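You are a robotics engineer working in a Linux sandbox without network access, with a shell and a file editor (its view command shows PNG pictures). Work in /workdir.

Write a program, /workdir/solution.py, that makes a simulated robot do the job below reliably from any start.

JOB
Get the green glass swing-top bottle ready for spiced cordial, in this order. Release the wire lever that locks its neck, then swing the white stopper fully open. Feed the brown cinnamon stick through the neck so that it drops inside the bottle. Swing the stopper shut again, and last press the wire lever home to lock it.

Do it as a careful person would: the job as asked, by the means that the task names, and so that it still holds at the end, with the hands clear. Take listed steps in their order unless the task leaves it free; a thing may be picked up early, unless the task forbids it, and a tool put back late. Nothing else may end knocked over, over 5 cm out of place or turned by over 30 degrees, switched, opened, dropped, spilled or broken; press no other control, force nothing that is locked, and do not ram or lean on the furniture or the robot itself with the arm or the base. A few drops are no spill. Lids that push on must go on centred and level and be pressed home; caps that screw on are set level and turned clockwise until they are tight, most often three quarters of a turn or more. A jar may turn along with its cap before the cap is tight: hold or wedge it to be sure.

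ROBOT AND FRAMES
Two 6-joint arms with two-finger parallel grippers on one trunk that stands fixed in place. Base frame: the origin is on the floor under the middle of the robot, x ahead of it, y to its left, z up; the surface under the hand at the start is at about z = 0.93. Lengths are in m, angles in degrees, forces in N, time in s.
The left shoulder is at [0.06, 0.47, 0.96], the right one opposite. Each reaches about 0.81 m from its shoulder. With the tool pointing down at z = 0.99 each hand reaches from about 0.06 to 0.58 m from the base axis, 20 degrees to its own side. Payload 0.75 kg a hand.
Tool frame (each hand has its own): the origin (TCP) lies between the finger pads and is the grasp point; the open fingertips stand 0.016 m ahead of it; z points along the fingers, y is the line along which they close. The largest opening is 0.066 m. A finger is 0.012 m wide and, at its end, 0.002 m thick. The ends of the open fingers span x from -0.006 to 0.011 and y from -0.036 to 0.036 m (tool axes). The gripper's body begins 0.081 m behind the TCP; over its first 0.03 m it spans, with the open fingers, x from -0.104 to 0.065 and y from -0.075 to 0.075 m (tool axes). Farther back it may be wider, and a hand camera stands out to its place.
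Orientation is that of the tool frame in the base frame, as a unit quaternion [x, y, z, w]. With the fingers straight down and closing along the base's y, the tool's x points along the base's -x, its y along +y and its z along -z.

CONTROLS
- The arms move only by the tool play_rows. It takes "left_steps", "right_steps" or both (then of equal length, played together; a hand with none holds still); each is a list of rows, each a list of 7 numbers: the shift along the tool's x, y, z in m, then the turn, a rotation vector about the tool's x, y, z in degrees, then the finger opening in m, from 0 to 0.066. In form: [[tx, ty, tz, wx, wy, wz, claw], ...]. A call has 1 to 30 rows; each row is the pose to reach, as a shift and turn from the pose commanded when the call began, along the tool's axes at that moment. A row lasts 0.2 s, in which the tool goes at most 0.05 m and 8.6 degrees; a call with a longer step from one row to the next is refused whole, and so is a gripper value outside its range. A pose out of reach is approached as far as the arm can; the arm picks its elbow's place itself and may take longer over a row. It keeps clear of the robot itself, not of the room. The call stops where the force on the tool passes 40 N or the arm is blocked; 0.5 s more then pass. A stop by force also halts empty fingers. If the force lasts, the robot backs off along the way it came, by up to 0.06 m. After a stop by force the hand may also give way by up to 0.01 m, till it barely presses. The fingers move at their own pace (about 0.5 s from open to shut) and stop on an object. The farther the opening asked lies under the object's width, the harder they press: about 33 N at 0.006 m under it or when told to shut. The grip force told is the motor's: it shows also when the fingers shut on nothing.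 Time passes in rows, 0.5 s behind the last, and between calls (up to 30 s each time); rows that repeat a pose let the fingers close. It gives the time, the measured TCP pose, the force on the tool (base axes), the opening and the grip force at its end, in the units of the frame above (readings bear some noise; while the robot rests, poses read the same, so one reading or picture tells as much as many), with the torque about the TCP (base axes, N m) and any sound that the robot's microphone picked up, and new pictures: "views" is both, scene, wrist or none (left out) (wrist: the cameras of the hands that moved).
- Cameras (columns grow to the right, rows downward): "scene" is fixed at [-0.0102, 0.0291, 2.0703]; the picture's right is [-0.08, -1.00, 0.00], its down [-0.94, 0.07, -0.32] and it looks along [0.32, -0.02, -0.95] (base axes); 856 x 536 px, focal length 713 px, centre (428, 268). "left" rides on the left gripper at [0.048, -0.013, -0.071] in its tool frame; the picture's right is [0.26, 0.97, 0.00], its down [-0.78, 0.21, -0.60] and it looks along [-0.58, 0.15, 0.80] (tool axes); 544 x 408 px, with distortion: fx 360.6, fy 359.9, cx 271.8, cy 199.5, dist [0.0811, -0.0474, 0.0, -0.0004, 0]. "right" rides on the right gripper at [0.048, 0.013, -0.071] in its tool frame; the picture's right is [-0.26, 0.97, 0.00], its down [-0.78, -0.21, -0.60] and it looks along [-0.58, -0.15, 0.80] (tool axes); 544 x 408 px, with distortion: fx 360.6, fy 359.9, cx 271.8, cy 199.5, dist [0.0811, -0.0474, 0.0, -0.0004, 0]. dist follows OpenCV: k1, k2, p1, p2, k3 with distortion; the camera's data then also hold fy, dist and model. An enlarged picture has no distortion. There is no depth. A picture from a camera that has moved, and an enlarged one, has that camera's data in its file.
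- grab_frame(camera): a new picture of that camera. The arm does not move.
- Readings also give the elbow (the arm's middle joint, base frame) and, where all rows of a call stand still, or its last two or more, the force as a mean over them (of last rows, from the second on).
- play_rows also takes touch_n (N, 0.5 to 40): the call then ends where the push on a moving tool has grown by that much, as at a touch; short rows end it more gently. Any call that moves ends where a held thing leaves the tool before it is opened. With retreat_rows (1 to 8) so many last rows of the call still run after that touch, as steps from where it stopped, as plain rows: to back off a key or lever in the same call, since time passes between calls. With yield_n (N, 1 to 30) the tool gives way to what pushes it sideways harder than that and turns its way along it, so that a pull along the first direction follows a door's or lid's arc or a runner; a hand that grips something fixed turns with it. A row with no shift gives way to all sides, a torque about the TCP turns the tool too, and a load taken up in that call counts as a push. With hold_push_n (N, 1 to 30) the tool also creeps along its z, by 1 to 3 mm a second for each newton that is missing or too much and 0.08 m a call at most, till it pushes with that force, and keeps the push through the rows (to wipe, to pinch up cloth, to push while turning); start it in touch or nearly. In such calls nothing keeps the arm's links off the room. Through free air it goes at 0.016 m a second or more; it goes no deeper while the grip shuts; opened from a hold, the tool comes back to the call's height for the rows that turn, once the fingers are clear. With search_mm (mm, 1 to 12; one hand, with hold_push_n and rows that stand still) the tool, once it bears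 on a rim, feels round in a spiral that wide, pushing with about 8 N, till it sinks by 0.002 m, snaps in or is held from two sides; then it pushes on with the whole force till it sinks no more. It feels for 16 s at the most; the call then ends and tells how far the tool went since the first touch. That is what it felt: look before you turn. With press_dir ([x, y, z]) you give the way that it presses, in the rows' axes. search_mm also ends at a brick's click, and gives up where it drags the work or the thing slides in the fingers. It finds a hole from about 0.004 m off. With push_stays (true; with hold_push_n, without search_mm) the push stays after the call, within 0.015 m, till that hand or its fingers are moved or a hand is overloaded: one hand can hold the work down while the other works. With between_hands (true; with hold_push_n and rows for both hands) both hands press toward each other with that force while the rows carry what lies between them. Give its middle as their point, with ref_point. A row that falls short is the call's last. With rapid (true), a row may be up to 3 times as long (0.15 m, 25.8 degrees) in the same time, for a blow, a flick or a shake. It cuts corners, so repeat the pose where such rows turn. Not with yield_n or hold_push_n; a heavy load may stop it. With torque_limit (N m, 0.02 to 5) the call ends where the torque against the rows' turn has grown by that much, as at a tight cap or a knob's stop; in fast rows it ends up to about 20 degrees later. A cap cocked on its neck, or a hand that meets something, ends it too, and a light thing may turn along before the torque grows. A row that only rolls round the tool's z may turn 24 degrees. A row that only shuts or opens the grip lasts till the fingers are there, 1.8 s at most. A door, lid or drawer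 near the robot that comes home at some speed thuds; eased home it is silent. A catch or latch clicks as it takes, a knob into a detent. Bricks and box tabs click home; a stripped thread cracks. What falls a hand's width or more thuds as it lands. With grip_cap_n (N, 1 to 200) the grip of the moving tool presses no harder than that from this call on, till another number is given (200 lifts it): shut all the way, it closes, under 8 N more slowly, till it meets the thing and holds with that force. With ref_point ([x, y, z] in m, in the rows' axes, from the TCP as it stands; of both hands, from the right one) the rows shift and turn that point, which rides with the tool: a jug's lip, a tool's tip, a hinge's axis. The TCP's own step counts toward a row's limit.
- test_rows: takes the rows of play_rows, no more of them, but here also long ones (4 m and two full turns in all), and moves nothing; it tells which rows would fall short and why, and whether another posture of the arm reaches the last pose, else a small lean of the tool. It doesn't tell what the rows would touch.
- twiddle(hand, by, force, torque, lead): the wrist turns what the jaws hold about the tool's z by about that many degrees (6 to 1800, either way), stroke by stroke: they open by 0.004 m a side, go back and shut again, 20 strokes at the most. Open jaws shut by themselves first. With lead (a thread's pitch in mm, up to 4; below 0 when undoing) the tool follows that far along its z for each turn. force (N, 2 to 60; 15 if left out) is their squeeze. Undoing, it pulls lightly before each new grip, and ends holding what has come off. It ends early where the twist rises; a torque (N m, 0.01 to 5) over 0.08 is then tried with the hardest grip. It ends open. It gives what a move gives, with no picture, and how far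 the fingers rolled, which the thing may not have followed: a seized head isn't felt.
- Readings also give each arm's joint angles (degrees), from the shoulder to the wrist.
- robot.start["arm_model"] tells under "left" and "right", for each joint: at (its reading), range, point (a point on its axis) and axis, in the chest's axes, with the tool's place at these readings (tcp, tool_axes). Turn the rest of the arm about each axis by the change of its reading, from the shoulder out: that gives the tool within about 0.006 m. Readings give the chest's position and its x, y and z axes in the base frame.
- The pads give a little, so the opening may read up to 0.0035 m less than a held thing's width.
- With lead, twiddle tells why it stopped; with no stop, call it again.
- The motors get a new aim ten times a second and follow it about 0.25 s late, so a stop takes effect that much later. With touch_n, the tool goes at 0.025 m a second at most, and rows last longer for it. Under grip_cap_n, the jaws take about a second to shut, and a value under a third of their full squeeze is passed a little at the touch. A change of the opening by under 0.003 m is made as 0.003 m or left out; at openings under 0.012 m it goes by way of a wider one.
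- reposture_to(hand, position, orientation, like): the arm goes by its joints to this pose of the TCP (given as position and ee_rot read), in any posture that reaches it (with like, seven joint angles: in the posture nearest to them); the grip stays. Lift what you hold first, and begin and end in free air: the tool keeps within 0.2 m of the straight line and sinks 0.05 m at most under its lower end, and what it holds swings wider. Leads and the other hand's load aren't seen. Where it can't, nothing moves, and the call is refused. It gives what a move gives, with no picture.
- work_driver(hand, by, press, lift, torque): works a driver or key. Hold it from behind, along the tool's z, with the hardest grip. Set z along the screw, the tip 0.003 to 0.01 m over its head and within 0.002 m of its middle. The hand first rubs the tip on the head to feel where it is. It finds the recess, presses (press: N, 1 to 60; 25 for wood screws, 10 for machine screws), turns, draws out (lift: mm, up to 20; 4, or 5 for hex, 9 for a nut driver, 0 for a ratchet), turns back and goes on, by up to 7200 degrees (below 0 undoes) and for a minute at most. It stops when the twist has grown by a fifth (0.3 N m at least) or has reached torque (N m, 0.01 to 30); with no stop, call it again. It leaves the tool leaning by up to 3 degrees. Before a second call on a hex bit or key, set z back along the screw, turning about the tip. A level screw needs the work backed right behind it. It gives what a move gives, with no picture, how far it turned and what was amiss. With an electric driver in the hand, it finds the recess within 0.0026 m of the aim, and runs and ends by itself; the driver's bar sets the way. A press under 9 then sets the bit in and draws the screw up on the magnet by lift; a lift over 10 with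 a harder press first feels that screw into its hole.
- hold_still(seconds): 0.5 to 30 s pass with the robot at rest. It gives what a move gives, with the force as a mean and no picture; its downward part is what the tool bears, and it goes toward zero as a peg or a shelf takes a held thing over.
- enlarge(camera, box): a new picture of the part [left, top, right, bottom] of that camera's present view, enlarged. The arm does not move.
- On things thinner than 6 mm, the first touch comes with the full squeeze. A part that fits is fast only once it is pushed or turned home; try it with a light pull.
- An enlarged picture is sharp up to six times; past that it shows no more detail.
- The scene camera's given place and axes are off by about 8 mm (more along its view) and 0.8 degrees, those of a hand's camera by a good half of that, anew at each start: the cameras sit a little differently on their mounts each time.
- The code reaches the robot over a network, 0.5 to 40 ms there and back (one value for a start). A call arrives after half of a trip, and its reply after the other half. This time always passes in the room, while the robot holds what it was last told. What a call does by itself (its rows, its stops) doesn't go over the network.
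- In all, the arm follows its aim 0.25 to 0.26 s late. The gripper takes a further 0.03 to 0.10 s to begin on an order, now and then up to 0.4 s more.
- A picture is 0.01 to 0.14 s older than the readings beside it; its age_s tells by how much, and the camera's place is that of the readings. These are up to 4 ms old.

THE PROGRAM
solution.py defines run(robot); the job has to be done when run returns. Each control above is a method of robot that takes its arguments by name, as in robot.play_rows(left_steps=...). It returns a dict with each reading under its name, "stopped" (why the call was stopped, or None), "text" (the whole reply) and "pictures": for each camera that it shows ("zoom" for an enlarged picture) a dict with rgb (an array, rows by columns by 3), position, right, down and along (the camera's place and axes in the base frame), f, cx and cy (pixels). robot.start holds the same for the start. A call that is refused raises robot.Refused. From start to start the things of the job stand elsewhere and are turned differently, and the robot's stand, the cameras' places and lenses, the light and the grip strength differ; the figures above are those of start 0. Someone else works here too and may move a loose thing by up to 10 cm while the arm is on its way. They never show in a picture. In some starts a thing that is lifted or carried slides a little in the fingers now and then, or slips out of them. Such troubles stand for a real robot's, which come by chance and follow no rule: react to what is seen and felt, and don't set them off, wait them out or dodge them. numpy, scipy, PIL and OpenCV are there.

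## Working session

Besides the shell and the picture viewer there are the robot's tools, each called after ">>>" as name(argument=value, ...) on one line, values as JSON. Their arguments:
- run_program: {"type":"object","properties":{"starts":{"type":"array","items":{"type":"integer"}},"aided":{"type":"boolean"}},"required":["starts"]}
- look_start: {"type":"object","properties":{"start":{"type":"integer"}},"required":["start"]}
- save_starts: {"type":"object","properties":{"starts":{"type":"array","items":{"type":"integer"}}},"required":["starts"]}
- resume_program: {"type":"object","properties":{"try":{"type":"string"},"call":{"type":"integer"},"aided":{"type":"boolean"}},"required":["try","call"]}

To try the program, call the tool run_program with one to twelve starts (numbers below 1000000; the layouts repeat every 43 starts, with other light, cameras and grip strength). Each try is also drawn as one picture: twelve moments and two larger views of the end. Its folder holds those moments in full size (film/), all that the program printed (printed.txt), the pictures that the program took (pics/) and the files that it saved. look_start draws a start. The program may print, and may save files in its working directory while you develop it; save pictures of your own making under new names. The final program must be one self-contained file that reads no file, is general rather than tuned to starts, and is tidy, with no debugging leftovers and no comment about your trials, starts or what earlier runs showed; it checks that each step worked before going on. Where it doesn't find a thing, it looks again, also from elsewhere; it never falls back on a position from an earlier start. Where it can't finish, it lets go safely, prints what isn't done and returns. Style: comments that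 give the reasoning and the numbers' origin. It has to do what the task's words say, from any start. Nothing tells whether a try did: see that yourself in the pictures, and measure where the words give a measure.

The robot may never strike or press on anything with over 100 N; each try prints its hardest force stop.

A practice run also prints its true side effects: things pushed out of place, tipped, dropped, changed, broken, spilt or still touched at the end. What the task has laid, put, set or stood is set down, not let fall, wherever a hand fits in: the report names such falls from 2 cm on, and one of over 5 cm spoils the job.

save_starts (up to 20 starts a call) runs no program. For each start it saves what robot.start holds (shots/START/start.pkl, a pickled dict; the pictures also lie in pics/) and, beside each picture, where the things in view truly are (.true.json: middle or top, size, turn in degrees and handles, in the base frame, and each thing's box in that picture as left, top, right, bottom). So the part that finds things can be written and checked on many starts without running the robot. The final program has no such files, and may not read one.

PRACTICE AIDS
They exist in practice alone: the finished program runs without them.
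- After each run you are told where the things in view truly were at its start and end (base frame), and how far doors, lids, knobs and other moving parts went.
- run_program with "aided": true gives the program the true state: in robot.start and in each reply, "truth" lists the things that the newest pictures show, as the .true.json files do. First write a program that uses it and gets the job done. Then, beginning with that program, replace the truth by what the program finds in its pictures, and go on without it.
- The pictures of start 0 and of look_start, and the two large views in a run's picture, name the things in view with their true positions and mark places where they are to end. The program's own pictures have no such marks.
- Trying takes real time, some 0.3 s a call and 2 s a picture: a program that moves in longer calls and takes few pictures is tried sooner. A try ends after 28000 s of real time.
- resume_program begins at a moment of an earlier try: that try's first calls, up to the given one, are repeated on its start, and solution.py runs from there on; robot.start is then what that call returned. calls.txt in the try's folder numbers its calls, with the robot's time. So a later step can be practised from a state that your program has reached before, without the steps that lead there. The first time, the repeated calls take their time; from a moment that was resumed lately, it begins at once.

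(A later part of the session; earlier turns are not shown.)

>>> run_program(starts=[2030,2033,2036,2037,2038,2039,2040,2041,2042,2043,2044,2045])

```text
start 2030: the program ran to its end; ended at 613 s after 367 calls; force stops 0; side effects: none; picture: runs/043_start2030/film.png
truly, at the start (base frame, m): apple bottle wire lever middle [0.485, 0.087, 1.107], turned to -0.0 degrees (shut 0.0, open 60.0); apple bottle stopper middle [0.493, 0.071, 1.142], turned to -0.0 degrees (shut 0.0, open 130.0); cinnamon stick middle [0.502, -0.36, 0.934], turned -170.0 degrees; apple bottle middle [0.493, 0.072, 1.032], turned -153.0 degrees; coffee mill crank middle [0.71, -0.556, 1.119], turned to -0.0 degrees (shut 0.0, open 360.0); pistachio middle [0.674, 0.466, 0.941], turned -148.0 degrees; grey bowl middle [0.685, 0.447, 0.962], turned 0.0 degrees; pistachio middle [0.676, 0.434, 0.941], turned -33.0 degrees; pistachio middle [0.685, 0.481, 0.943], turned 116.0 degrees; pistachio middle [0.686, 0.447, 0.941], turned 92.0 degrees; pistachio middle [0.684, 0.419, 0.942], turned 30.0 degrees; dip bowl middle [0.655, 0.645, 0.96], turned 0.0 degrees; grounds cup middle [0.686, -0.5, 0.967], turned -90.0 degrees; coffee mill middle [0.71, -0.5, 1.011], turned -90.0 degrees; pistachio middle [0.693, 0.46, 0.941], turned 145.0 degrees
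truly, at the end (base frame, m): apple bottle wire lever middle [0.494, 0.083, 1.107], turned to -0.0 degrees (shut 0.0, open 60.0); apple bottle stopper middle [0.5, 0.067, 1.142], turned to -0.0 degrees (shut 0.0, open 130.0); cinnamon stick middle [0.504, 0.065, 0.961], turned -44.0 degrees; apple bottle middle [0.5, 0.068, 1.032], turned -157.0 degrees; coffee mill crank middle [0.71, -0.556, 1.119], turned to -0.0 degrees (shut 0.0, open 360.0); pistachio middle [0.674, 0.466, 0.941], turned -148.0 degrees; grey bowl middle [0.685, 0.447, 0.962], turned 0.0 degrees; pistachio middle [0.676, 0.434, 0.941], turned -33.0 degrees; pistachio middle [0.685, 0.481, 0.943], turned 116.0 degrees; pistachio middle [0.686, 0.447, 0.941], turned 92.0 degrees; pistachio middle [0.684, 0.419, 0.942], turned 30.0 degrees; dip bowl middle [0.655, 0.645, 0.96], turned 0.0 degrees; grounds cup middle [0.686, -0.5, 0.967], turned -90.0 degrees; pistachio middle [0.693, 0.46, 0.941], turned 145.0 degrees; coffee mill middle [0.71, -0.5, 1.011], turned -90.0 degrees; pistachio middle [0.694, 0.433, 0.942], turned 19.0 degrees
truly, parts that move: apple bottle wire lever turns from 0 (shut) to 60 (open) degrees: -0 at the start, -0 to 60 on the way, -0 at the end; apple bottle stopper turns from 0 (shut) to 130 (open) degrees: -0 at the start, -0 to 130 on the way, -0 at the end; coffee mill crank turns from 0 (shut) to 360 (open) degrees: -0 at the start, -0 to -0 on the way, -0 at the end; drawer unit top drawer slides from 0 (shut) to 400 (open) mm: 0 at the start, 0 to 0 on the way, 0 at the end; baking cabinet top drawer slides from 0 (shut) to 400 (open) mm: 0 at the start, 0 to 0 on the way, 0 at the end
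Done.

start 2033: the program ran to its end; ended at 492 s after 275 calls; force stops 0; side effects: none; picture: runs/043_start2033/film.png
truly, at the start (base frame, m): apple bottle wire lever middle [0.379, 0.106, 1.107], turned to -0.0 degrees (shut 0.0, open 60.0); apple bottle stopper middle [0.396, 0.108, 1.142], turned to -0.0 degrees (shut 0.0, open 130.0); cinnamon stick middle [0.367, -0.173, 0.934], turned 157.0 degrees; apple bottle middle [0.395, 0.108, 1.032], turned -84.0 degrees; coffee mill crank middle [0.66, -0.506, 1.119], turned to -0.0 degrees (shut 0.0, open 360.0); pistachio middle [0.603, 0.485, 0.942], turned -120.0 degrees; pistachio middle [0.603, 0.509, 0.942], turned -100.0 degrees; pistachio middle [0.613, 0.497, 0.941], turned -86.0 degrees; pistachio middle [0.619, 0.474, 0.942], turned -68.0 degrees; pistachio middle [0.617, 0.527, 0.942], turned 174.0 degrees; pistachio middle [0.626, 0.484, 0.941], turned -33.0 degrees; grey bowl middle [0.635, 0.497, 0.962], turned 0.0 degrees; pistachio middle [0.624, 0.516, 0.941], turned -148.0 degrees; pistachio middle [0.634, 0.469, 0.942], turned 30.0 degrees; pistachio middle [0.636, 0.497, 0.941], turned 92.0 degrees; pistachio middle [0.635, 0.531, 0.943], turned 116.0 degrees
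truly, at the end (base frame, m): apple bottle wire lever middle [0.374, 0.108, 1.107], turned to -0.0 degrees (shut 0.0, open 60.0); apple bottle stopper middle [0.391, 0.11, 1.142], turned to -0.0 degrees (shut 0.0, open 130.0); cinnamon stick middle [0.391, 0.112, 0.969], turned 42.0 degrees; apple bottle middle [0.39, 0.11, 1.032], turned -83.0 degrees; coffee mill crank middle [0.66, -0.506, 1.119], turned to -0.0 degrees (shut 0.0, open 360.0); pistachio middle [0.603, 0.485, 0.942], turned -120.0 degrees; pistachio middle [0.603, 0.509, 0.942], turned -100.0 degrees; pistachio middle [0.613, 0.497, 0.941], turned -86.0 degrees; pistachio middle [0.619, 0.474, 0.942], turned -68.0 degrees; pistachio middle [0.617, 0.527, 0.942], turned 174.0 degrees; pistachio middle [0.626, 0.484, 0.941], turned -33.0 degrees; grey bowl middle [0.635, 0.497, 0.962], turned 0.0 degrees; pistachio middle [0.624, 0.516, 0.941], turned -148.0 degrees; pistachio middle [0.634, 0.469, 0.942], turned 30.0 degrees; pistachio middle [0.636, 0.497, 0.941], turned 92.0 degrees; pistachio middle [0.635, 0.531, 0.943], turned 116.0 degrees
truly, parts that move: apple bottle wire lever turns from 0 (shut) to 60 (open) degrees: -0 at the start, -0 to 60 on the way, -0 at the end; apple bottle stopper turns from 0 (shut) to 130 (open) degrees: -0 at the start, -0 to 130 on the way, -0 at the end; coffee mill crank turns from 0 (shut) to 360 (open) degrees: -0 at the start, -0 to -0 on the way, -0 at the end; mug wall cupboard flap turns from 0 (shut) to 85 (open) degrees: 0 at the start, 0 to 0 on the way, 0 at the end; baking cabinet top drawer slides from 0 (shut) to 400 (open) mm: 0 at the start, 0 to 0 on the way, 0 at the end; drawer unit top drawer slides from 0 (shut) to 400 (open) mm: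 0 at the start, 0 to 0 on the way, 0 at the end
Done.

start 2036: the program ran to its end; ended at 407 s after 233 calls; force stops 0; side effects: none; picture: runs/043_start2036/film.png
truly, at the start (base frame, m): apple bottle wire lever middle [0.423, 0.044, 1.107], turned to -0.0 degrees (shut 0.0, open 60.0); apple bottle stopper middle [0.42, 0.061, 1.142], turned to -0.0 degrees (shut 0.0, open 130.0); cinnamon stick middle [0.523, -0.219, 0.934], turned 108.0 degrees; apple bottle middle [0.42, 0.06, 1.032], turned 9.0 degrees; pistachio middle [0.603, 0.485, 0.942], turned -120.0 degrees; pistachio middle [0.603, 0.509, 0.942], turned -100.0 degrees; pistachio middle [0.613, 0.497, 0.941], turned -86.0 degrees; pistachio middle [0.619, 0.474, 0.942], turned -68.0 degrees; pistachio middle [0.617, 0.527, 0.942], turned 174.0 degrees; pistachio middle [0.626, 0.484, 0.941], turned -33.0 degrees; grey bowl middle [0.635, 0.497, 0.962], turned 0.0 degrees; pistachio middle [0.624, 0.516, 0.941], turned -148.0 degrees; pistachio middle [0.634, 0.469, 0.942], turned 30.0 degrees; pistachio middle [0.636, 0.497, 0.941], turned 92.0 degrees; grounds cup middle [0.636, -0.45, 0.967], turned -90.0 degrees; coffee mill middle [0.66, -0.45, 1.011], turned -90.0 degrees
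truly, at the end (base frame, m): apple bottle wire lever middle [0.422, 0.049, 1.107], turned to -0.0 degrees (shut 0.0, open 60.0); apple bottle stopper middle [0.419, 0.066, 1.142], turned to -0.0 degrees (shut 0.0, open 130.0); cinnamon stick middle [0.426, 0.063, 0.966], turned 124.0 degrees; apple bottle middle [0.419, 0.065, 1.032], turned 11.0 degrees; coffee mill crank middle [0.66, -0.506, 1.119], turned to -0.0 degrees (shut 0.0, open 360.0); pistachio middle [0.603, 0.485, 0.942], turned -120.0 degrees; pistachio middle [0.603, 0.509, 0.942], turned -100.0 degrees; pistachio middle [0.613, 0.497, 0.941], turned -86.0 degrees; pistachio middle [0.619, 0.474, 0.942], turned -68.0 degrees; pistachio middle [0.617, 0.527, 0.942], turned 174.0 degrees; pistachio middle [0.626, 0.484, 0.941], turned -33.0 degrees; grey bowl middle [0.635, 0.497, 0.962], turned 0.0 degrees; pistachio middle [0.624, 0.516, 0.941], turned -148.0 degrees; pistachio middle [0.634, 0.469, 0.942], turned 30.0 degrees; grounds cup middle [0.636, -0.45, 0.967], turned -90.0 degrees; coffee mill middle [0.66, -0.45, 1.011], turned -90.0 degrees
truly, parts that move: apple bottle wire lever turns from 0 (shut) to 60 (open) degrees: -0 at the start, -0 to 60 on the way, -0 at the end; apple bottle stopper turns from 0 (shut) to 130 (open) degrees: -0 at the start, -0 to 130 on the way, -0 at the end; mug wall cupboard flap turns from 0 (shut) to 85 (open) degrees: 0 at the start, 0 to 0 on the way, 0 at the end; baking cabinet top drawer slides from 0 (shut) to 400 (open) mm: 0 at the start, 0 to 0 on the way, 0 at the end; drawer unit top drawer slides from 0 (shut) to 400 (open) mm: 0 at the start, 0 to 0 on the way, 0 at the end; coffee mill crank turns from 0 (shut) to 360 (open) degrees: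 -0 at the start, -0 to -0 on the way, -0 at the end
Done.

start 2037: the program ran to its end; ended at 517 s after 288 calls; force stops 0; side effects: none; picture: runs/043_start2037/film.png
truly, at the start (base frame, m): apple bottle wire lever middle [0.369, 0.012, 1.107], turned to -0.0 degrees (shut 0.0, open 60.0); apple bottle stopper middle [0.385, 0.006, 1.142], turned to -0.0 degrees (shut 0.0, open 130.0); cinnamon stick middle [0.451, -0.047, 0.934], turned 0.0 degrees; apple bottle middle [0.384, 0.006, 1.032], turned -112.0 degrees; pistachio middle [0.676, 0.484, 0.941], turned -33.0 degrees; pistachio middle [0.674, 0.516, 0.941], turned -148.0 degrees; grey bowl middle [0.685, 0.497, 0.962], turned 0.0 degrees; pistachio middle [0.684, 0.469, 0.942], turned 30.0 degrees; pistachio middle [0.686, 0.497, 0.941], turned 92.0 degrees; pistachio middle [0.685, 0.531, 0.943], turned 116.0 degrees; grounds cup middle [0.686, -0.45, 0.967], turned -90.0 degrees; coffee mill middle [0.71, -0.45, 1.011], turned -90.0 degrees; pistachio middle [0.694, 0.483, 0.942], turned 19.0 degrees; pistachio middle [0.693, 0.51, 0.941], turned 145.0 degrees
truly, at the end (base frame, m): apple bottle wire lever middle [0.367, 0.009, 1.107], turned to -0.0 degrees (shut 0.0, open 60.0); apple bottle stopper middle [0.383, 0.004, 1.142], turned to -0.0 degrees (shut 0.0, open 130.0); apple bottle middle [0.382, 0.004, 1.032], turned -108.0 degrees; coffee mill crank middle [0.71, -0.506, 1.119], turned to -0.0 degrees (shut 0.0, open 360.0); pistachio middle [0.676, 0.484, 0.941], turned -33.0 degrees; pistachio middle [0.674, 0.516, 0.941], turned -148.0 degrees; grey bowl middle [0.685, 0.497, 0.962], turned 0.0 degrees; pistachio middle [0.684, 0.469, 0.942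], turned 30.0 degrees; pistachio middle [0.686, 0.497, 0.941], turned 92.0 degrees; grounds cup middle [0.686, -0.45, 0.967], turned -90.0 degrees; pistachio middle [0.685, 0.531, 0.943], turned 116.0 degrees; coffee mill middle [0.71, -0.45, 1.011], turned -90.0 degrees; pistachio middle [0.694, 0.483, 0.942], turned 19.0 degrees; pistachio middle [0.693, 0.51, 0.941], turned 145.0 degrees; coffee canister middle [0.68, -0.62, 0.97], turned -90.0 degrees
truly, parts that move: apple bottle wire lever turns from 0 (shut) to 60 (open) degrees: -0 at the start, -0 to 60 on the way, -0 at the end; apple bottle stopper turns from 0 (shut) to 130 (open) degrees: -0 at the start, -0 to 130 on the way, -0 at the end; coffee mill crank turns from 0 (shut) to 360 (open) degrees: -0 at the start, -0 to -0 on the way, -0 at the end; drawer unit top drawer slides from 0 (shut) to 400 (open) mm: 0 at the start, 0 to 0 on the way, 0 at the end; baking cabinet top drawer slides from 0 (shut) to 400 (open) mm: 0 at the start, 0 to 0 on the way, 0 at the end; drawer unit third drawer slides from 0 (shut) to 400 (open) mm: 0 at the start, 0 to 0 on the way, 0 at the end
Done.

start 2038: the program ran to its end; ended at 451 s after 256 calls; force stops 0; side effects: none; picture: runs/043_start2038/film.png
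truly, at the start (base frame, m): apple bottle wire lever middle [0.641, 0.132, 1.107], turned to -0.0 degrees (shut 0.0, open 60.0); apple bottle stopper middle [0.624, 0.127, 1.142], turned to -0.0 degrees (shut 0.0, open 130.0); cinnamon stick middle [0.476, -0.239, 0.934], turned -39.0 degrees; apple bottle middle [0.625, 0.127, 1.032], turned 108.0 degrees; coffee mill crank middle [0.71, -0.506, 1.119], turned to -0.0 degrees (shut 0.0, open 360.0); pistachio middle [0.676, 0.484, 0.941], turned -33.0 degrees; pistachio middle [0.674, 0.516, 0.941], turned -148.0 degrees; grey bowl middle [0.685, 0.497, 0.962], turned 0.0 degrees; pistachio middle [0.684, 0.469, 0.942], turned 30.0 degrees; pistachio middle [0.686, 0.497, 0.941], turned 92.0 degrees; pistachio middle [0.685, 0.531, 0.943], turned 116.0 degrees; grounds cup middle [0.686, -0.45, 0.967], turned -90.0 degrees; pistachio middle [0.694, 0.483, 0.942], turned 19.0 degrees; coffee mill middle [0.71, -0.45, 1.011], turned -90.0 degrees; pistachio middle [0.693, 0.51, 0.941], turned 145.0 degrees
truly, at the end (base frame, m): apple bottle wire lever middle [0.648, 0.133, 1.107], turned to -0.0 degrees (shut 0.0, open 60.0); apple bottle stopper middle [0.632, 0.128, 1.142], turned to -0.0 degrees (shut 0.0, open 130.0); cinnamon stick middle [0.642, 0.139, 0.969], turned 69.0 degrees; apple bottle middle [0.633, 0.128, 1.032], turned 107.0 degrees; coffee mill crank middle [0.71, -0.506, 1.119], turned to -0.0 degrees (shut 0.0, open 360.0); pistachio middle [0.676, 0.484, 0.941], turned -33.0 degrees; pistachio middle [0.674, 0.516, 0.941], turned -148.0 degrees; grey bowl middle [0.685, 0.497, 0.962], turned 0.0 degrees; pistachio middle [0.684, 0.469, 0.942], turned 30.0 degrees; pistachio middle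 [0.686, 0.497, 0.941], turned 92.0 degrees; pistachio middle [0.685, 0.531, 0.943], turned 116.0 degrees; grounds cup middle [0.686, -0.45, 0.967], turned -90.0 degrees; pistachio middle [0.694, 0.483, 0.942], turned 19.0 degrees; coffee mill middle [0.71, -0.45, 1.011], turned -90.0 degrees; pistachio middle [0.693, 0.51, 0.941], turned 145.0 degrees
truly, parts that move: apple bottle wire lever turns from 0 (shut) to 60 (open) degrees: -0 at the start, -0 to 60 on the way, -0 at the end; apple bottle stopper turns from 0 (shut) to 130 (open) degrees: -0 at the start, -0 to 130 on the way, -0 at the end; coffee mill crank turns from 0 (shut) to 360 (open) degrees: -0 at the start, -0 to -0 on the way, -0 at the end; drawer unit top drawer slides from 0 (shut) to 400 (open) mm: 0 at the start, 0 to 0 on the way, 0 at the end; baking cabinet top drawer slides from 0 (shut) to 400 (open) mm: 0 at the start, 0 to 0 on the way, 0 at the end
Done.

start 2039: the program ran to its end; ended at 418 s after 235 calls; force stops 0; side effects: none; picture: runs/043_start2039/film.png
truly, at the start (base frame, m): apple bottle wire lever middle [0.591, 0.149, 1.107], turned to -0.0 degrees (shut 0.0, open 60.0); apple bottle stopper middle [0.581, 0.135, 1.142], turned to -0.0 degrees (shut 0.0, open 130.0); cinnamon stick middle [0.481, -0.104, 0.934], turned 141.0 degrees; apple bottle middle [0.581, 0.136, 1.032], turned 142.0 degrees; pistachio middle [0.653, 0.509, 0.942], turned -100.0 degrees; pistachio middle [0.663, 0.497, 0.941], turned -86.0 degrees; pistachio middle [0.667, 0.527, 0.942], turned 174.0 degrees; pistachio middle [0.676, 0.484, 0.941], turned -33.0 degrees; pistachio middle [0.674, 0.516, 0.941], turned -148.0 degrees; grey bowl middle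 [0.685, 0.497, 0.962], turned 0.0 degrees; pistachio middle [0.684, 0.469, 0.942], turned 30.0 degrees; pistachio middle [0.686, 0.497, 0.941], turned 92.0 degrees; pistachio middle [0.685, 0.531, 0.943], turned 116.0 degrees; grounds cup middle [0.686, -0.45, 0.967], turned -90.0 degrees; coffee mill middle [0.71, -0.45, 1.011], turned -90.0 degrees; pistachio middle [0.694, 0.483, 0.942], turned 19.0 degrees
truly, at the end (base frame, m): apple bottle wire lever middle [0.588, 0.161, 1.107], turned to -0.0 degrees (shut 0.0, open 60.0); apple bottle stopper middle [0.578, 0.147, 1.142], turned to -0.0 degrees (shut 0.0, open 130.0); cinnamon stick middle [0.577, 0.143, 0.969], turned -92.0 degrees; apple bottle middle [0.578, 0.148, 1.032], turned 142.0 degrees; pistachio middle [0.653, 0.509, 0.942], turned -100.0 degrees; pistachio middle [0.663, 0.497, 0.941], turned -86.0 degrees; pistachio middle [0.667, 0.527, 0.942], turned 174.0 degrees; pistachio middle [0.676, 0.484, 0.941], turned -33.0 degrees; pistachio middle [0.674, 0.516, 0.941], turned -148.0 degrees; grey bowl middle [0.685, 0.497, 0.962], turned 0.0 degrees; pistachio middle [0.684, 0.469, 0.942], turned 30.0 degrees; pistachio middle [0.686, 0.497, 0.941], turned 92.0 degrees; pistachio middle [0.685, 0.531, 0.943], turned 116.0 degrees; grounds cup middle [0.686, -0.45, 0.967], turned -90.0 degrees; coffee mill middle [0.71, -0.45, 1.011], turned -90.0 degrees; pistachio middle [0.694, 0.483, 0.942], turned 19.0 degrees
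truly, parts that move: apple bottle wire lever turns from 0 (shut) to 60 (open) degrees: -0 at the start, -0 to 60 on the way, -0 at the end; apple bottle stopper turns from 0 (shut) to 130 (open) degrees: -0 at the start, -0 to 130 on the way, -0 at the end; drawer unit top drawer slides from 0 (shut) to 400 (open) mm: 0 at the start, 0 to 0 on the way, 0 at the end; coffee mill crank turns from 0 (shut) to 360 (open) degrees: -0 at the start, -0 to -0 on the way, -0 at the end; baking cabinet top drawer slides from 0 (shut) to 400 (open) mm: 0 at the start, 0 to 0 on the way, 0 at the end; drawer unit third drawer slides from 0 (shut) to 400 (open) mm: 0 at the start, 0 to 0 on the way, 0 at the end
Done.

start 2040: the program ran to its end; ended at 483 s after 278 calls; force stops 0; side effects: none; picture: runs/043_start2040/film.png
truly, at the start (base frame, m): apple bottle wire lever middle [0.425, -0.003, 1.107], turned to -0.0 degrees (shut 0.0, open 60.0); apple bottle stopper middle [0.428, -0.02, 1.142], turned to -0.0 degrees (shut 0.0, open 130.0); cinnamon stick middle [0.373, -0.118, 0.934], turned -49.0 degrees; apple bottle middle [0.428, -0.019, 1.032], turned -170.0 degrees; pistachio middle [0.603, 0.409, 0.942], turned -100.0 degrees; pistachio middle [0.603, 0.385, 0.942], turned -120.0 degrees; pistachio middle [0.617, 0.427, 0.942], turned 174.0 degrees; coffee mill crank middle [0.66, -0.606, 1.119], turned to -0.0 degrees (shut 0.0, open 360.0); pistachio middle [0.613, 0.397, 0.941], turned -86.0 degrees; dip bowl middle [0.605, 0.595, 0.96], turned 0.0 degrees; pistachio middle [0.624, 0.416, 0.941], turned -148.0 degrees; pistachio middle [0.619, 0.374, 0.942], turned -68.0 degrees; grey bowl middle [0.635, 0.397, 0.962],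 turned 0.0 degrees; pistachio middle [0.635, 0.431, 0.943], turned 116.0 degrees; pistachio middle [0.626, 0.384, 0.941], turned -33.0 degrees; pistachio middle [0.636, 0.397, 0.941], turned 92.0 degrees
truly, at the end (base frame, m): apple bottle wire lever middle [0.423, 0.003, 1.107], turned to -0.0 degrees (shut 0.0, open 60.0); apple bottle stopper middle [0.425, -0.014, 1.142], turned to -0.0 degrees (shut 0.0, open 130.0); apple bottle middle [0.425, -0.013, 1.032], turned -172.0 degrees; pistachio middle [0.603, 0.409, 0.942], turned -100.0 degrees; pistachio middle [0.603, 0.385, 0.942], turned -120.0 degrees; pistachio middle [0.617, 0.427, 0.942], turned 174.0 degrees; coffee mill crank middle [0.66, -0.606, 1.119], turned to -0.0 degrees (shut 0.0, open 360.0); pistachio middle [0.613, 0.397, 0.941], turned -86.0 degrees; dip bowl middle [0.605, 0.595, 0.96], turned 0.0 degrees; pistachio middle [0.624, 0.416, 0.941], turned -148.0 degrees; pistachio middle [0.619, 0.374, 0.942], turned -68.0 degrees; grey bowl middle [0.635, 0.397, 0.962], turned 0.0 degrees; pistachio middle [0.635, 0.431, 0.943], turned 116.0 degrees; pistachio middle [0.626, 0.384, 0.941], turned -33.0 degrees; pistachio middle [0.636, 0.397, 0.941], turned 92.0 degrees; pistachio middle [0.643, 0.41, 0.941], turned 145.0 degrees
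truly, parts that move: apple bottle wire lever turns from 0 (shut) to 60 (open) degrees: -0 at the start, -0 to 60 on the way, -0 at the end; apple bottle stopper turns from 0 (shut) to 130 (open) degrees: -0 at the start, -0 to 130 on the way, -0 at the end; coffee mill crank turns from 0 (shut) to 360 (open) degrees: -0 at the start, -0 to -0 on the way, -0 at the end; drawer unit top drawer slides from 0 (shut) to 400 (open) mm: 0 at the start, 0 to 0 on the way, 0 at the end
Done.

start 2041: the program ran to its end; ended at 424 s after 234 calls; force stops 0; side effects: none; picture: runs/043_start2041/film.png
truly, at the start (base frame, m): apple bottle wire lever middle [0.348, 0.072, 1.107], turned to -0.0 degrees (shut 0.0, open 60.0); apple bottle stopper middle [0.356, 0.087, 1.142], turned to -0.0 degrees (shut 0.0, open 130.0); cinnamon stick middle [0.343, -0.163, 0.934], turned -141.0 degrees; apple bottle middle [0.356, 0.086, 1.032], turned -30.0 degrees; pistachio middle [0.603, 0.459, 0.942], turned -100.0 degrees; pistachio middle [0.603, 0.435, 0.942], turned -120.0 degrees; pistachio middle [0.613, 0.447, 0.941], turned -86.0 degrees; pistachio middle [0.617, 0.477, 0.942], turned 174.0 degrees; pistachio middle [0.619, 0.424, 0.942], turned -68.0 degrees; pistachio middle [0.624, 0.466, 0.941], turned -148.0 degrees; grey bowl middle [0.635, 0.447, 0.962], turned 0.0 degrees; pistachio middle [0.626, 0.434, 0.941], turned -33.0 degrees; pistachio middle [0.635, 0.481, 0.943], turned 116.0 degrees; pistachio middle [0.636, 0.447, 0.941], turned 92.0 degrees; pistachio middle [0.634, 0.419, 0.942], turned 30.0 degrees; grounds cup middle [0.636, -0.5, 0.967], turned -90.0 degrees
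truly, at the end (base frame, m): apple bottle wire lever middle [0.343, 0.067, 1.107], turned to -0.0 degrees (shut 0.0, open 60.0); apple bottle stopper middle [0.351, 0.082, 1.142], turned to -0.0 degrees (shut 0.0, open 130.0); cinnamon stick middle [0.347, 0.09, 0.967], turned 54.0 degrees; apple bottle middle [0.351, 0.081, 1.032], turned -28.0 degrees; coffee mill crank middle [0.66, -0.556, 1.119], turned to -0.0 degrees (shut 0.0, open 360.0); pistachio middle [0.603, 0.459, 0.942], turned -100.0 degrees; pistachio middle [0.603, 0.435, 0.942], turned -120.0 degrees; pistachio middle [0.613, 0.447, 0.941], turned -86.0 degrees; pistachio middle [0.617, 0.477, 0.942], turned 174.0 degrees; pistachio middle [0.619, 0.424, 0.942], turned -68.0 degrees; pistachio middle [0.624, 0.466, 0.941], turned -148.0 degrees; grey bowl middle [0.635, 0.447, 0.962], turned 0.0 degrees; pistachio middle [0.626, 0.434, 0.941], turned -33.0 degrees; pistachio middle [0.635, 0.481, 0.943], turned 116.0 degrees; pistachio middle [0.636, 0.447, 0.941], turned 92.0 degrees; pistachio middle [0.634, 0.419, 0.942], turned 30.0 degrees
truly, parts that move: apple bottle wire lever turns from 0 (shut) to 60 (open) degrees: -0 at the start, -0 to 60 on the way, -0 at the end; apple bottle stopper turns from 0 (shut) to 130 (open) degrees: -0 at the start, -0 to 130 on the way, -0 at the end; drawer unit top drawer slides from 0 (shut) to 400 (open) mm: 0 at the start, 0 to 0 on the way, 0 at the end; coffee mill crank turns from 0 (shut) to 360 (open) degrees: -0 at the start, -0 to -0 on the way, -0 at the end; baking cabinet top drawer slides from 0 (shut) to 400 (open) mm: 0 at the start, 0 to 0 on the way, 0 at the end
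Done.

start 2042: the program ran to its end; ended at 564 s after 332 calls; force stops 0; side effects: none; picture: runs/043_start2042/film.png
truly, at the start (base frame, m): apple bottle wire lever middle [0.436, 0.014, 1.107], turned to -0.0 degrees (shut 0.0, open 60.0); apple bottle stopper middle [0.451, 0.005, 1.142], turned to -0.0 degrees (shut 0.0, open 130.0); cinnamon stick middle [0.427, -0.273, 0.934], turned 149.0 degrees; apple bottle middle [0.45, 0.005, 1.032], turned -124.0 degrees; coffee mill crank middle [0.71, -0.506, 1.119], turned to -0.0 degrees (shut 0.0, open 360.0); pistachio middle [0.676, 0.484, 0.941], turned -33.0 degrees; pistachio middle [0.674, 0.516, 0.941], turned -148.0 degrees; grey bowl middle [0.685, 0.497, 0.962], turned 0.0 degrees; pistachio middle [0.684, 0.469, 0.942], turned 30.0 degrees; pistachio middle [0.686, 0.497, 0.941], turned 92.0 degrees; pistachio middle [0.685, 0.531, 0.943], turned 116.0 degrees; grounds cup middle [0.686, -0.45, 0.967], turned -90.0 degrees; pistachio middle [0.694, 0.483, 0.942], turned 19.0 degrees; coffee mill middle [0.71, -0.45, 1.011], turned -90.0 degrees; pistachio middle [0.693, 0.51, 0.941], turned 145.0 degrees
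truly, at the end (base frame, m): apple bottle wire lever middle [0.429, 0.033, 1.107], turned to -0.0 degrees (shut 0.0, open 60.0); apple bottle stopper middle [0.442, 0.022, 1.142], turned to -0.0 degrees (shut 0.0, open 130.0); cinnamon stick middle [0.441, 0.009, 0.969], turned 2.0 degrees; apple bottle middle [0.442, 0.023, 1.032], turned -127.0 degrees; coffee mill crank middle [0.71, -0.506, 1.119], turned to -0.0 degrees (shut 0.0, open 360.0); pistachio middle [0.676, 0.484, 0.941], turned -33.0 degrees; pistachio middle [0.674, 0.516, 0.941], turned -148.0 degrees; grey bowl middle [0.685, 0.497, 0.962], turned 0.0 degrees; pistachio middle [0.684, 0.469, 0.942], turned 30.0 degrees; pistachio middle [0.686, 0.497, 0.941], turned 92.0 degrees; pistachio middle [0.685, 0.531, 0.943], turned 116.0 degrees; grounds cup middle [0.686, -0.45, 0.967], turned -90.0 degrees; pistachio middle [0.694, 0.483, 0.942], turned 19.0 degrees; coffee mill middle [0.71, -0.45, 1.011], turned -90.0 degrees; pistachio middle [0.693, 0.51, 0.941], turned 145.0 degrees
truly, parts that move: apple bottle wire lever turns from 0 (shut) to 60 (open) degrees: -0 at the start, -0 to 60 on the way, -0 at the end; apple bottle stopper turns from 0 (shut) to 130 (open) degrees: -0 at the start, -0 to 130 on the way, -0 at the end; coffee mill crank turns from 0 (shut) to 360 (open) degrees: -0 at the start, -0 to -0 on the way, -0 at the end; drawer unit top drawer slides from 0 (shut) to 400 (open) mm: 0 at the start, 0 to 0 on the way, 0 at the end; baking cabinet top drawer slides from 0 (shut) to 400 (open) mm: 0 at the start, 0 to 0 on the way, 0 at the end
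Done.

start 2043: the program ran to its end; ended at 481 s after 268 calls; force stops 0; side effects: none; picture: runs/043_start2043/film.png
truly, at the start (base frame, m): apple bottle wire lever middle [0.329, 0.072, 1.107], turned to -0.0 degrees (shut 0.0, open 60.0); apple bottle stopper middle [0.344, 0.081, 1.142], turned to -0.0 degrees (shut 0.0, open 130.0); cinnamon stick middle [0.462, -0.067, 0.934], turned -79.0 degrees; apple bottle middle [0.343, 0.081, 1.032], turned -58.0 degrees; coffee mill crank middle [0.66, -0.506, 1.119], turned to -0.0 degrees (shut 0.0, open 360.0); pistachio middle [0.613, 0.497, 0.941], turned -86.0 degrees; pistachio middle [0.619, 0.474, 0.942], turned -68.0 degrees; pistachio middle [0.617, 0.527, 0.942], turned 174.0 degrees; pistachio middle [0.626, 0.484, 0.941], turned -33.0 degrees; grey bowl middle [0.635, 0.497, 0.962], turned 0.0 degrees; pistachio middle [0.624, 0.516, 0.941], turned -148.0 degrees; pistachio middle [0.634, 0.469, 0.942], turned 30.0 degrees; pistachio middle [0.636, 0.497, 0.941], turned 92.0 degrees; pistachio middle [0.635, 0.531, 0.943], turned 116.0 degrees; grounds cup middle [0.636, -0.45, 0.967], turned -90.0 degrees; coffee mill middle [0.66, -0.45, 1.011], turned -90.0 degrees
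truly, at the end (base frame, m): apple bottle wire lever middle [0.323, 0.068, 1.107], turned to -0.0 degrees (shut 0.0, open 60.0); apple bottle stopper middle [0.337, 0.076, 1.142], turned to -0.0 degrees (shut 0.0, open 130.0); apple bottle middle [0.337, 0.076, 1.032], turned -60.0 degrees; coffee mill crank middle [0.66, -0.506, 1.119], turned to -0.0 degrees (shut 0.0, open 360.0); pistachio middle [0.613, 0.497, 0.941], turned -86.0 degrees; pistachio middle [0.619, 0.474, 0.942], turned -68.0 degrees; pistachio middle [0.617, 0.527, 0.942], turned 174.0 degrees; pistachio middle [0.626, 0.484, 0.941], turned -33.0 degrees; grey bowl middle [0.635, 0.497, 0.962], turned 0.0 degrees; pistachio middle [0.624, 0.516, 0.941], turned -148.0 degrees; pistachio middle [0.634, 0.469, 0.942], turned 30.0 degrees; pistachio middle [0.636, 0.497, 0.941], turned 92.0 degrees; pistachio middle [0.635, 0.531, 0.943], turned 116.0 degrees; grounds cup middle [0.636, -0.45, 0.967], turned -90.0 degrees; coffee mill middle [0.66, -0.45, 1.011], turned -90.0 degrees; pistachio middle [0.644, 0.483, 0.942], turned 19.0 degrees
truly, parts that move: apple bottle wire lever turns from 0 (shut) to 60 (open) degrees: -0 at the start, -0 to 60 on the way, -0 at the end; apple bottle stopper turns from 0 (shut) to 130 (open) degrees: -0 at the start, -0 to 130 on the way, -0 at the end; coffee mill crank turns from 0 (shut) to 360 (open) degrees: -0 at the start, -0 to -0 on the way, -0 at the end; baking cabinet top drawer slides from 0 (shut) to 400 (open) mm: 0 at the start, 0 to 0 on the way, 0 at the end; drawer unit top drawer slides from 0 (shut) to 400 (open) mm: 0 at the start, 0 to 0 on the way, 0 at the end
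Could not drop the cinnamon stick into the bottle: the stick was not seen where it should be.
Done.

start 2044: the program ran to its end; ended at 431 s after 244 calls; force stops 0; side effects: none; picture: runs/043_start2044/film.png
truly, at the start (base frame, m): apple bottle wire lever middle [0.388, 0.018, 1.107], turned to -0.0 degrees (shut 0.0, open 60.0); apple bottle stopper middle [0.371, 0.021, 1.142], turned to -0.0 degrees (shut 0.0, open 130.0); cinnamon stick middle [0.459, -0.055, 0.934], turned 146.0 degrees; apple bottle middle [0.372, 0.021, 1.032], turned 80.0 degrees; pistachio middle [0.613, 0.497, 0.941], turned -86.0 degrees; pistachio middle [0.619, 0.474, 0.942], turned -68.0 degrees; pistachio middle [0.617, 0.527, 0.942], turned 174.0 degrees; pistachio middle [0.626, 0.484, 0.941], turned -33.0 degrees; grey bowl middle [0.635, 0.497, 0.962], turned 0.0 degrees; pistachio middle [0.624, 0.516, 0.941], turned -148.0 degrees; pistachio middle [0.634, 0.469, 0.942], turned 30.0 degrees; pistachio middle [0.636, 0.497, 0.941], turned 92.0 degrees; grounds cup middle [0.636, -0.45, 0.967], turned -90.0 degrees; coffee mill middle [0.66, -0.45, 1.011], turned -90.0 degrees; pistachio middle [0.635, 0.531, 0.943], turned 116.0 degrees; pistachio middle [0.644, 0.483, 0.942], turned 19.0 degrees
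truly, at the end (base frame, m): apple bottle wire lever middle [0.39, 0.018, 1.107], turned to -0.0 degrees (shut 0.0, open 60.0); apple bottle stopper middle [0.373, 0.021, 1.142], turned to -0.0 degrees (shut 0.0, open 130.0); cinnamon stick middle [0.376, 0.021, 0.969], turned -156.0 degrees; apple bottle middle [0.374, 0.021, 1.032], turned 80.0 degrees; pistachio middle [0.613, 0.497, 0.941], turned -86.0 degrees; pistachio middle [0.619, 0.474, 0.942], turned -68.0 degrees; pistachio middle [0.617, 0.527, 0.942], turned 174.0 degrees; pistachio middle [0.626, 0.484, 0.941], turned -33.0 degrees; grey bowl middle [0.635, 0.497, 0.962], turned 0.0 degrees; pistachio middle [0.624, 0.516, 0.941], turned -148.0 degrees; pistachio middle [0.634, 0.469, 0.942], turned 30.0 degrees; grounds cup middle [0.636, -0.45, 0.967], turned -90.0 degrees; coffee mill middle [0.66, -0.45, 1.011], turned -90.0 degrees; pistachio middle [0.636, 0.497, 0.941], turned 92.0 degrees; pistachio middle [0.635, 0.531, 0.943], turned 116.0 degrees; pistachio middle [0.644, 0.483, 0.942], turned 19.0 degrees
truly, parts that move: apple bottle wire lever turns from 0 (shut) to 60 (open) degrees: -0 at the start, -0 to 60 on the way, -0 at the end; apple bottle stopper turns from 0 (shut) to 130 (open) degrees: -0 at the start, -0 to 130 on the way, -0 at the end; mug wall cupboard flap turns from 0 (shut) to 85 (open) degrees: 0 at the start, 0 to 0 on the way, 0 at the end; baking cabinet top drawer slides from 0 (shut) to 400 (open) mm: 0 at the start, 0 to 0 on the way, 0 at the end; drawer unit top drawer slides from 0 (shut) to 400 (open) mm: 0 at the start, 0 to 0 on the way, 0 at the end; coffee mill crank turns from 0 (shut) to 360 (open) degrees: -0 at the start, -0 to -0 on the way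, -0 at the end
Done.

start 2045: the program ran to its end; ended at 531 s after 316 calls; force stops 0; side effects: none; picture: runs/043_start2045/film.png
truly, at the start (base frame, m): apple bottle wire lever middle [0.479, 0.051, 1.107], turned to -0.0 degrees (shut 0.0, open 60.0); apple bottle stopper middle [0.495, 0.043, 1.142], turned to -0.0 degrees (shut 0.0, open 130.0); cinnamon stick middle [0.459, -0.124, 0.934], turned -46.0 degrees; apple bottle middle [0.494, 0.043, 1.032], turned -118.0 degrees; dip bowl middle [0.655, 0.545, 0.96], turned 0.0 degrees; round table mat middle [0.675, 0.535, 0.931], turned 0.0 degrees; pistachio middle [0.685, 0.381, 0.943], turned 116.0 degrees
truly, at the end (base frame, m): apple bottle wire lever middle [0.463, 0.053, 1.107], turned to -0.0 degrees (shut 0.0, open 60.0); apple bottle stopper middle [0.478, 0.045, 1.142], turned to -0.0 degrees (shut 0.0, open 130.0); cinnamon stick middle [0.489, 0.047, 0.968], turned -170.0 degrees; apple bottle middle [0.478, 0.046, 1.032], turned -117.0 degrees; dip bowl middle [0.655, 0.545, 0.96], turned 0.0 degrees; round table mat middle [0.675, 0.535, 0.931], turned 0.0 degrees; pistachio middle [0.685, 0.381, 0.943], turned 116.0 degrees
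truly, parts that move: apple bottle wire lever turns from 0 (shut) to 60 (open) degrees: -0 at the start, -0 to 60 on the way, -0 at the end; apple bottle stopper turns from 0 (shut) to 130 (open) degrees: -0 at the start, -0 to 130 on the way, -0 at the end; drawer unit top drawer slides from 0 (shut) to 400 (open) mm: 0 at the start, 0 to 0 on the way, 0 at the end; drawer unit third drawer slides from 0 (shut) to 400 (open) mm: 0 at the start, 0 to 0 on the way, 0 at the end
Done.
```

```bash
cd /workdir; ls runs | grep '^040'; ls -t tmp/*.py | head -12; ls *.py; ls runs/040*/; for s in 2037 2040 2043 2030; do tail -2 runs/043_start$s/calls.txt; done
```

```text
040_start2013
tmp/e45.py
tmp/lit2.py
tmp/lit.py
tmp/e44.py
tmp/held3.py
tmp/held2.py
tmp/held.py
tmp/e43.py
tmp/tint.py
tmp/tint2.py
tmp/park.py
tmp/e42.py
bundle.py
core.py
core_old.py
dbg.py
dev_solution.py
ed.py
fing.py
fing2.py
lib.py
solution.py
t1.py
t10.py
t11.py
t12.py
t13.py
t14.py
t15.py
t16.py
t17.py
t18.py
t19.py
t2.py
t20.py
t21.py
t22.py
t23.py
t24.py
t25.py
t26.py
t3.py
t4.py
t5.py
t6.py
t7.py
t8.py
t9.py
tools.py
tune.py
calls.txt
film
film.png
pics
printed.txt
solution.py
287 515.2 s reposture_to
288 517.4 s play_rows
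277 480.8 s reposture_to
278 482.9 s play_rows
267 479.3 s reposture_to
268 481.4 s play_rows
365 610.6 s reposture_to
366 612.7 s play_rows
```

View /workdir/runs/043_start2043/film.png

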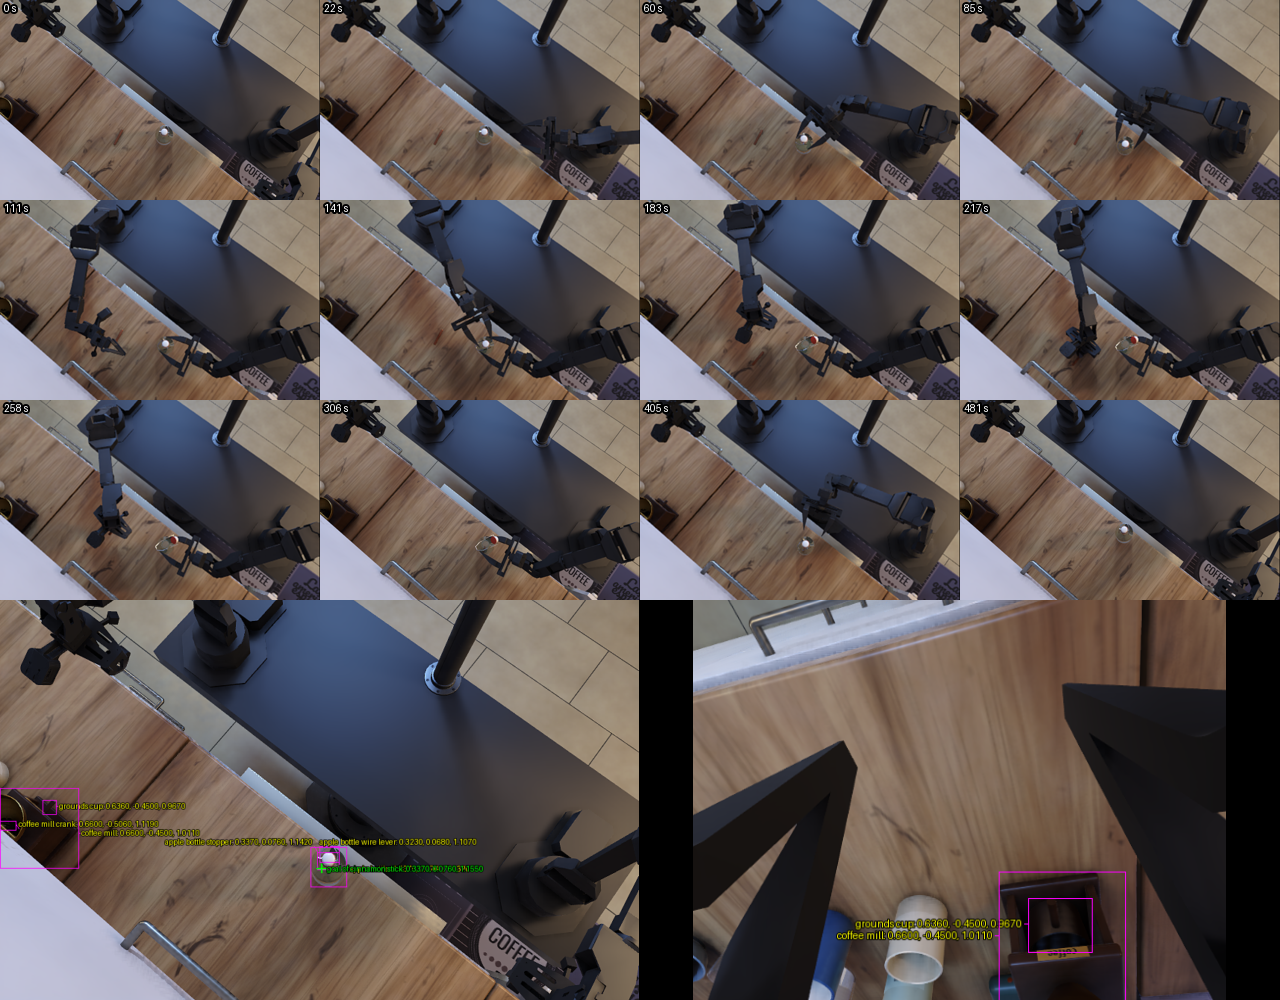

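```bash
cd /workdir && cat runs/040_start2013/solution.py; cat runs/040_start2013/printed.txt; tail -4 runs/040_start2013/calls.txt; for s in 2037 2040 2043; do echo $s; tail -14 runs/043_start$s/calls.txt | tr '\n' ';'; done
```

```text
def run(robot):
    r=robot.play_rows(left_steps=[[0.02*i/12,-0.3*i/12,0,0,0,0,0.066] for i in range(1,13)],views='wrist')
    t=r.get('truth');t=t.get('things',t) if isinstance(t,dict) else t
    print([(x['name'],x['centre']) for x in t if 'stick' in x['name'] or x['name']=='apple bottle'])
[('cinnamon stick', [0.496, 0.104, 0.969]), ('apple bottle', [0.484, 0.119, 1.032])]
338 549.0 s play_rows
339 552.3 s reposture_to
340 554.4 s play_rows
341 557.4 s play_rows
2037
275 492.5 s play_rows;276 493.6 s play_rows;277 494.7 s play_rows;278 495.9 s play_rows;279 495.9 s enlarge;280 498.7 s play_rows;281 500.1 s play_rows;282 500.1 s enlarge;283 503.9 s play_rows;284 503.9 s enlarge;285 509.7 s play_rows;286 511.8 s play_rows;287 515.2 s reposture_to;288 517.4 s play_rows;2040
265 455.0 s enlarge;266 457.8 s play_rows;267 459.1 s play_rows;268 459.1 s enlarge;269 461.3 s play_rows;270 462.5 s play_rows;271 463.4 s play_rows;272 463.4 s enlarge;273 466.4 s play_rows;274 466.4 s enlarge;275 472.0 s play_rows;276 477.6 s play_rows;277 480.8 s reposture_to;278 482.9 s play_rows;2043
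255 456.7 s play_rows;256 458.0 s play_rows;257 458.0 s enlarge;258 461.5 s play_rows;259 462.4 s play_rows;260 463.4 s play_rows;261 464.3 s play_rows;262 464.3 s enlarge;263 467.1 s play_rows;264 467.1 s enlarge;265 473.2 s play_rows;266 475.9 s play_rows;267 479.3 s reposture_to;268 481.4 s play_rows;
```

```bash
cd /workdir && cp runs/040_start2013/solution.py tmp/peek.py && cp tmp/peek.py solution.py
```

```text
(no output)
```

>>> resume_program(try="043_start2037", call=288, aided=true)

```text
start 2037: the program ran to its end; ended at 521 s after 1 calls; force stops 0; side effects: none; picture: runs/044_start2037/film.png
truly, at the start (base frame, m): apple bottle wire lever middle [0.369, 0.012, 1.107], turned to -0.0 degrees (shut 0.0, open 60.0); apple bottle stopper middle [0.385, 0.006, 1.142], turned to -0.0 degrees (shut 0.0, open 130.0); cinnamon stick middle [0.451, -0.047, 0.934], turned 0.0 degrees; apple bottle middle [0.384, 0.006, 1.032], turned -112.0 degrees; pistachio middle [0.676, 0.484, 0.941], turned -33.0 degrees; pistachio middle [0.674, 0.516, 0.941], turned -148.0 degrees; grey bowl middle [0.685, 0.497, 0.962], turned 0.0 degrees; pistachio middle [0.684, 0.469, 0.942], turned 30.0 degrees; pistachio middle [0.686, 0.497, 0.941], turned 92.0 degrees; pistachio middle [0.685, 0.531, 0.943], turned 116.0 degrees; grounds cup middle [0.686, -0.45, 0.967], turned -90.0 degrees; coffee mill middle [0.71, -0.45, 1.011], turned -90.0 degrees; pistachio middle [0.694, 0.483, 0.942], turned 19.0 degrees; pistachio middle [0.693, 0.51, 0.941], turned 145.0 degrees
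truly, at the end (base frame, m): apple bottle wire lever middle [0.368, 0.011, 1.107], turned to -0.0 degrees (shut 0.0, open 60.0); apple bottle stopper middle [0.386, 0.009, 1.142], turned to -0.0 degrees (shut 0.0, open 130.0); cinnamon stick middle [0.389, 0.016, 0.962], turned 151.0 degrees; apple bottle middle [0.385, 0.009, 1.032], turned -96.0 degrees; grounds cup middle [0.686, -0.45, 0.967], turned -90.0 degrees; coffee mill middle [0.71, -0.45, 1.011], turned -90.0 degrees; coffee canister middle [0.68, -0.62, 0.97], turned -90.0 degrees
truly, parts that move: apple bottle wire lever turns from 0 (shut) to 60 (open) degrees: -0 at the start, -0 to 60 on the way, -0 at the end; apple bottle stopper turns from 0 (shut) to 130 (open) degrees: -0 at the start, -0 to 130 on the way, -0 at the end; drawer unit top drawer slides from 0 (shut) to 400 (open) mm: 0 at the start, 0 to 0 on the way, 0 at the end; baking cabinet top drawer slides from 0 (shut) to 400 (open) mm: 0 at the start, 0 to 0 on the way, 0 at the end; drawer unit third drawer slides from 0 (shut) to 400 (open) mm: 0 at the start, 0 to 0 on the way, 0 at the end
[('cinnamon stick', [0.389, 0.016, 0.962]), ('apple bottle', [0.385, 0.009, 1.032])]
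```

>>> resume_program(try="043_start2040", call=278, aided=true)

```text
start 2040: the program ran to its end; ended at 485 s after 1 calls; force stops 0; side effects: none; picture: runs/045_start2040/film.png
truly, at the start (base frame, m): apple bottle wire lever middle [0.425, -0.003, 1.107], turned to -0.0 degrees (shut 0.0, open 60.0); apple bottle stopper middle [0.428, -0.02, 1.142], turned to -0.0 degrees (shut 0.0, open 130.0); cinnamon stick middle [0.373, -0.118, 0.934], turned -49.0 degrees; apple bottle middle [0.428, -0.019, 1.032], turned -170.0 degrees; pistachio middle [0.603, 0.409, 0.942], turned -100.0 degrees; pistachio middle [0.603, 0.385, 0.942], turned -120.0 degrees; pistachio middle [0.617, 0.427, 0.942], turned 174.0 degrees; coffee mill crank middle [0.66, -0.606, 1.119], turned to -0.0 degrees (shut 0.0, open 360.0); pistachio middle [0.613, 0.397, 0.941], turned -86.0 degrees; dip bowl middle [0.605, 0.595, 0.96], turned 0.0 degrees; pistachio middle [0.624, 0.416, 0.941], turned -148.0 degrees; pistachio middle [0.619, 0.374, 0.942], turned -68.0 degrees; grey bowl middle [0.635, 0.397, 0.962], turned 0.0 degrees; pistachio middle [0.635, 0.431, 0.943], turned 116.0 degrees; pistachio middle [0.626, 0.384, 0.941], turned -33.0 degrees; pistachio middle [0.636, 0.397, 0.941], turned 92.0 degrees
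truly, at the end (base frame, m): apple bottle wire lever middle [0.421, 0.005, 1.107], turned to -0.0 degrees (shut 0.0, open 60.0); apple bottle stopper middle [0.421, -0.013, 1.142], turned to -0.0 degrees (shut 0.0, open 130.0); cinnamon stick middle [0.411, -0.005, 0.968], turned 127.0 degrees; apple bottle middle [0.421, -0.012, 1.032], turned -179.0 degrees; coffee mill crank middle [0.66, -0.606, 1.119], turned to -0.0 degrees (shut 0.0, open 360.0); grounds cup middle [0.636, -0.55, 0.967], turned -90.0 degrees; coffee mill middle [0.66, -0.55, 1.011], turned -90.0 degrees; pistachio middle [0.603, 0.385, 0.942], turned -120.0 degrees; pistachio middle [0.619, 0.374, 0.942], turned -68.0 degrees
truly, parts that move: apple bottle wire lever turns from 0 (shut) to 60 (open) degrees: -0 at the start, -0 to 60 on the way, -0 at the end; apple bottle stopper turns from 0 (shut) to 130 (open) degrees: -0 at the start, -0 to 130 on the way, -0 at the end; coffee mill crank turns from 0 (shut) to 360 (open) degrees: -0 at the start, -0 to -0 on the way, -0 at the end; drawer unit top drawer slides from 0 (shut) to 400 (open) mm: 0 at the start, 0 to 0 on the way, 0 at the end
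[('cinnamon stick', [0.411, -0.005, 0.968]), ('apple bottle', [0.421, -0.012, 1.032])]
```

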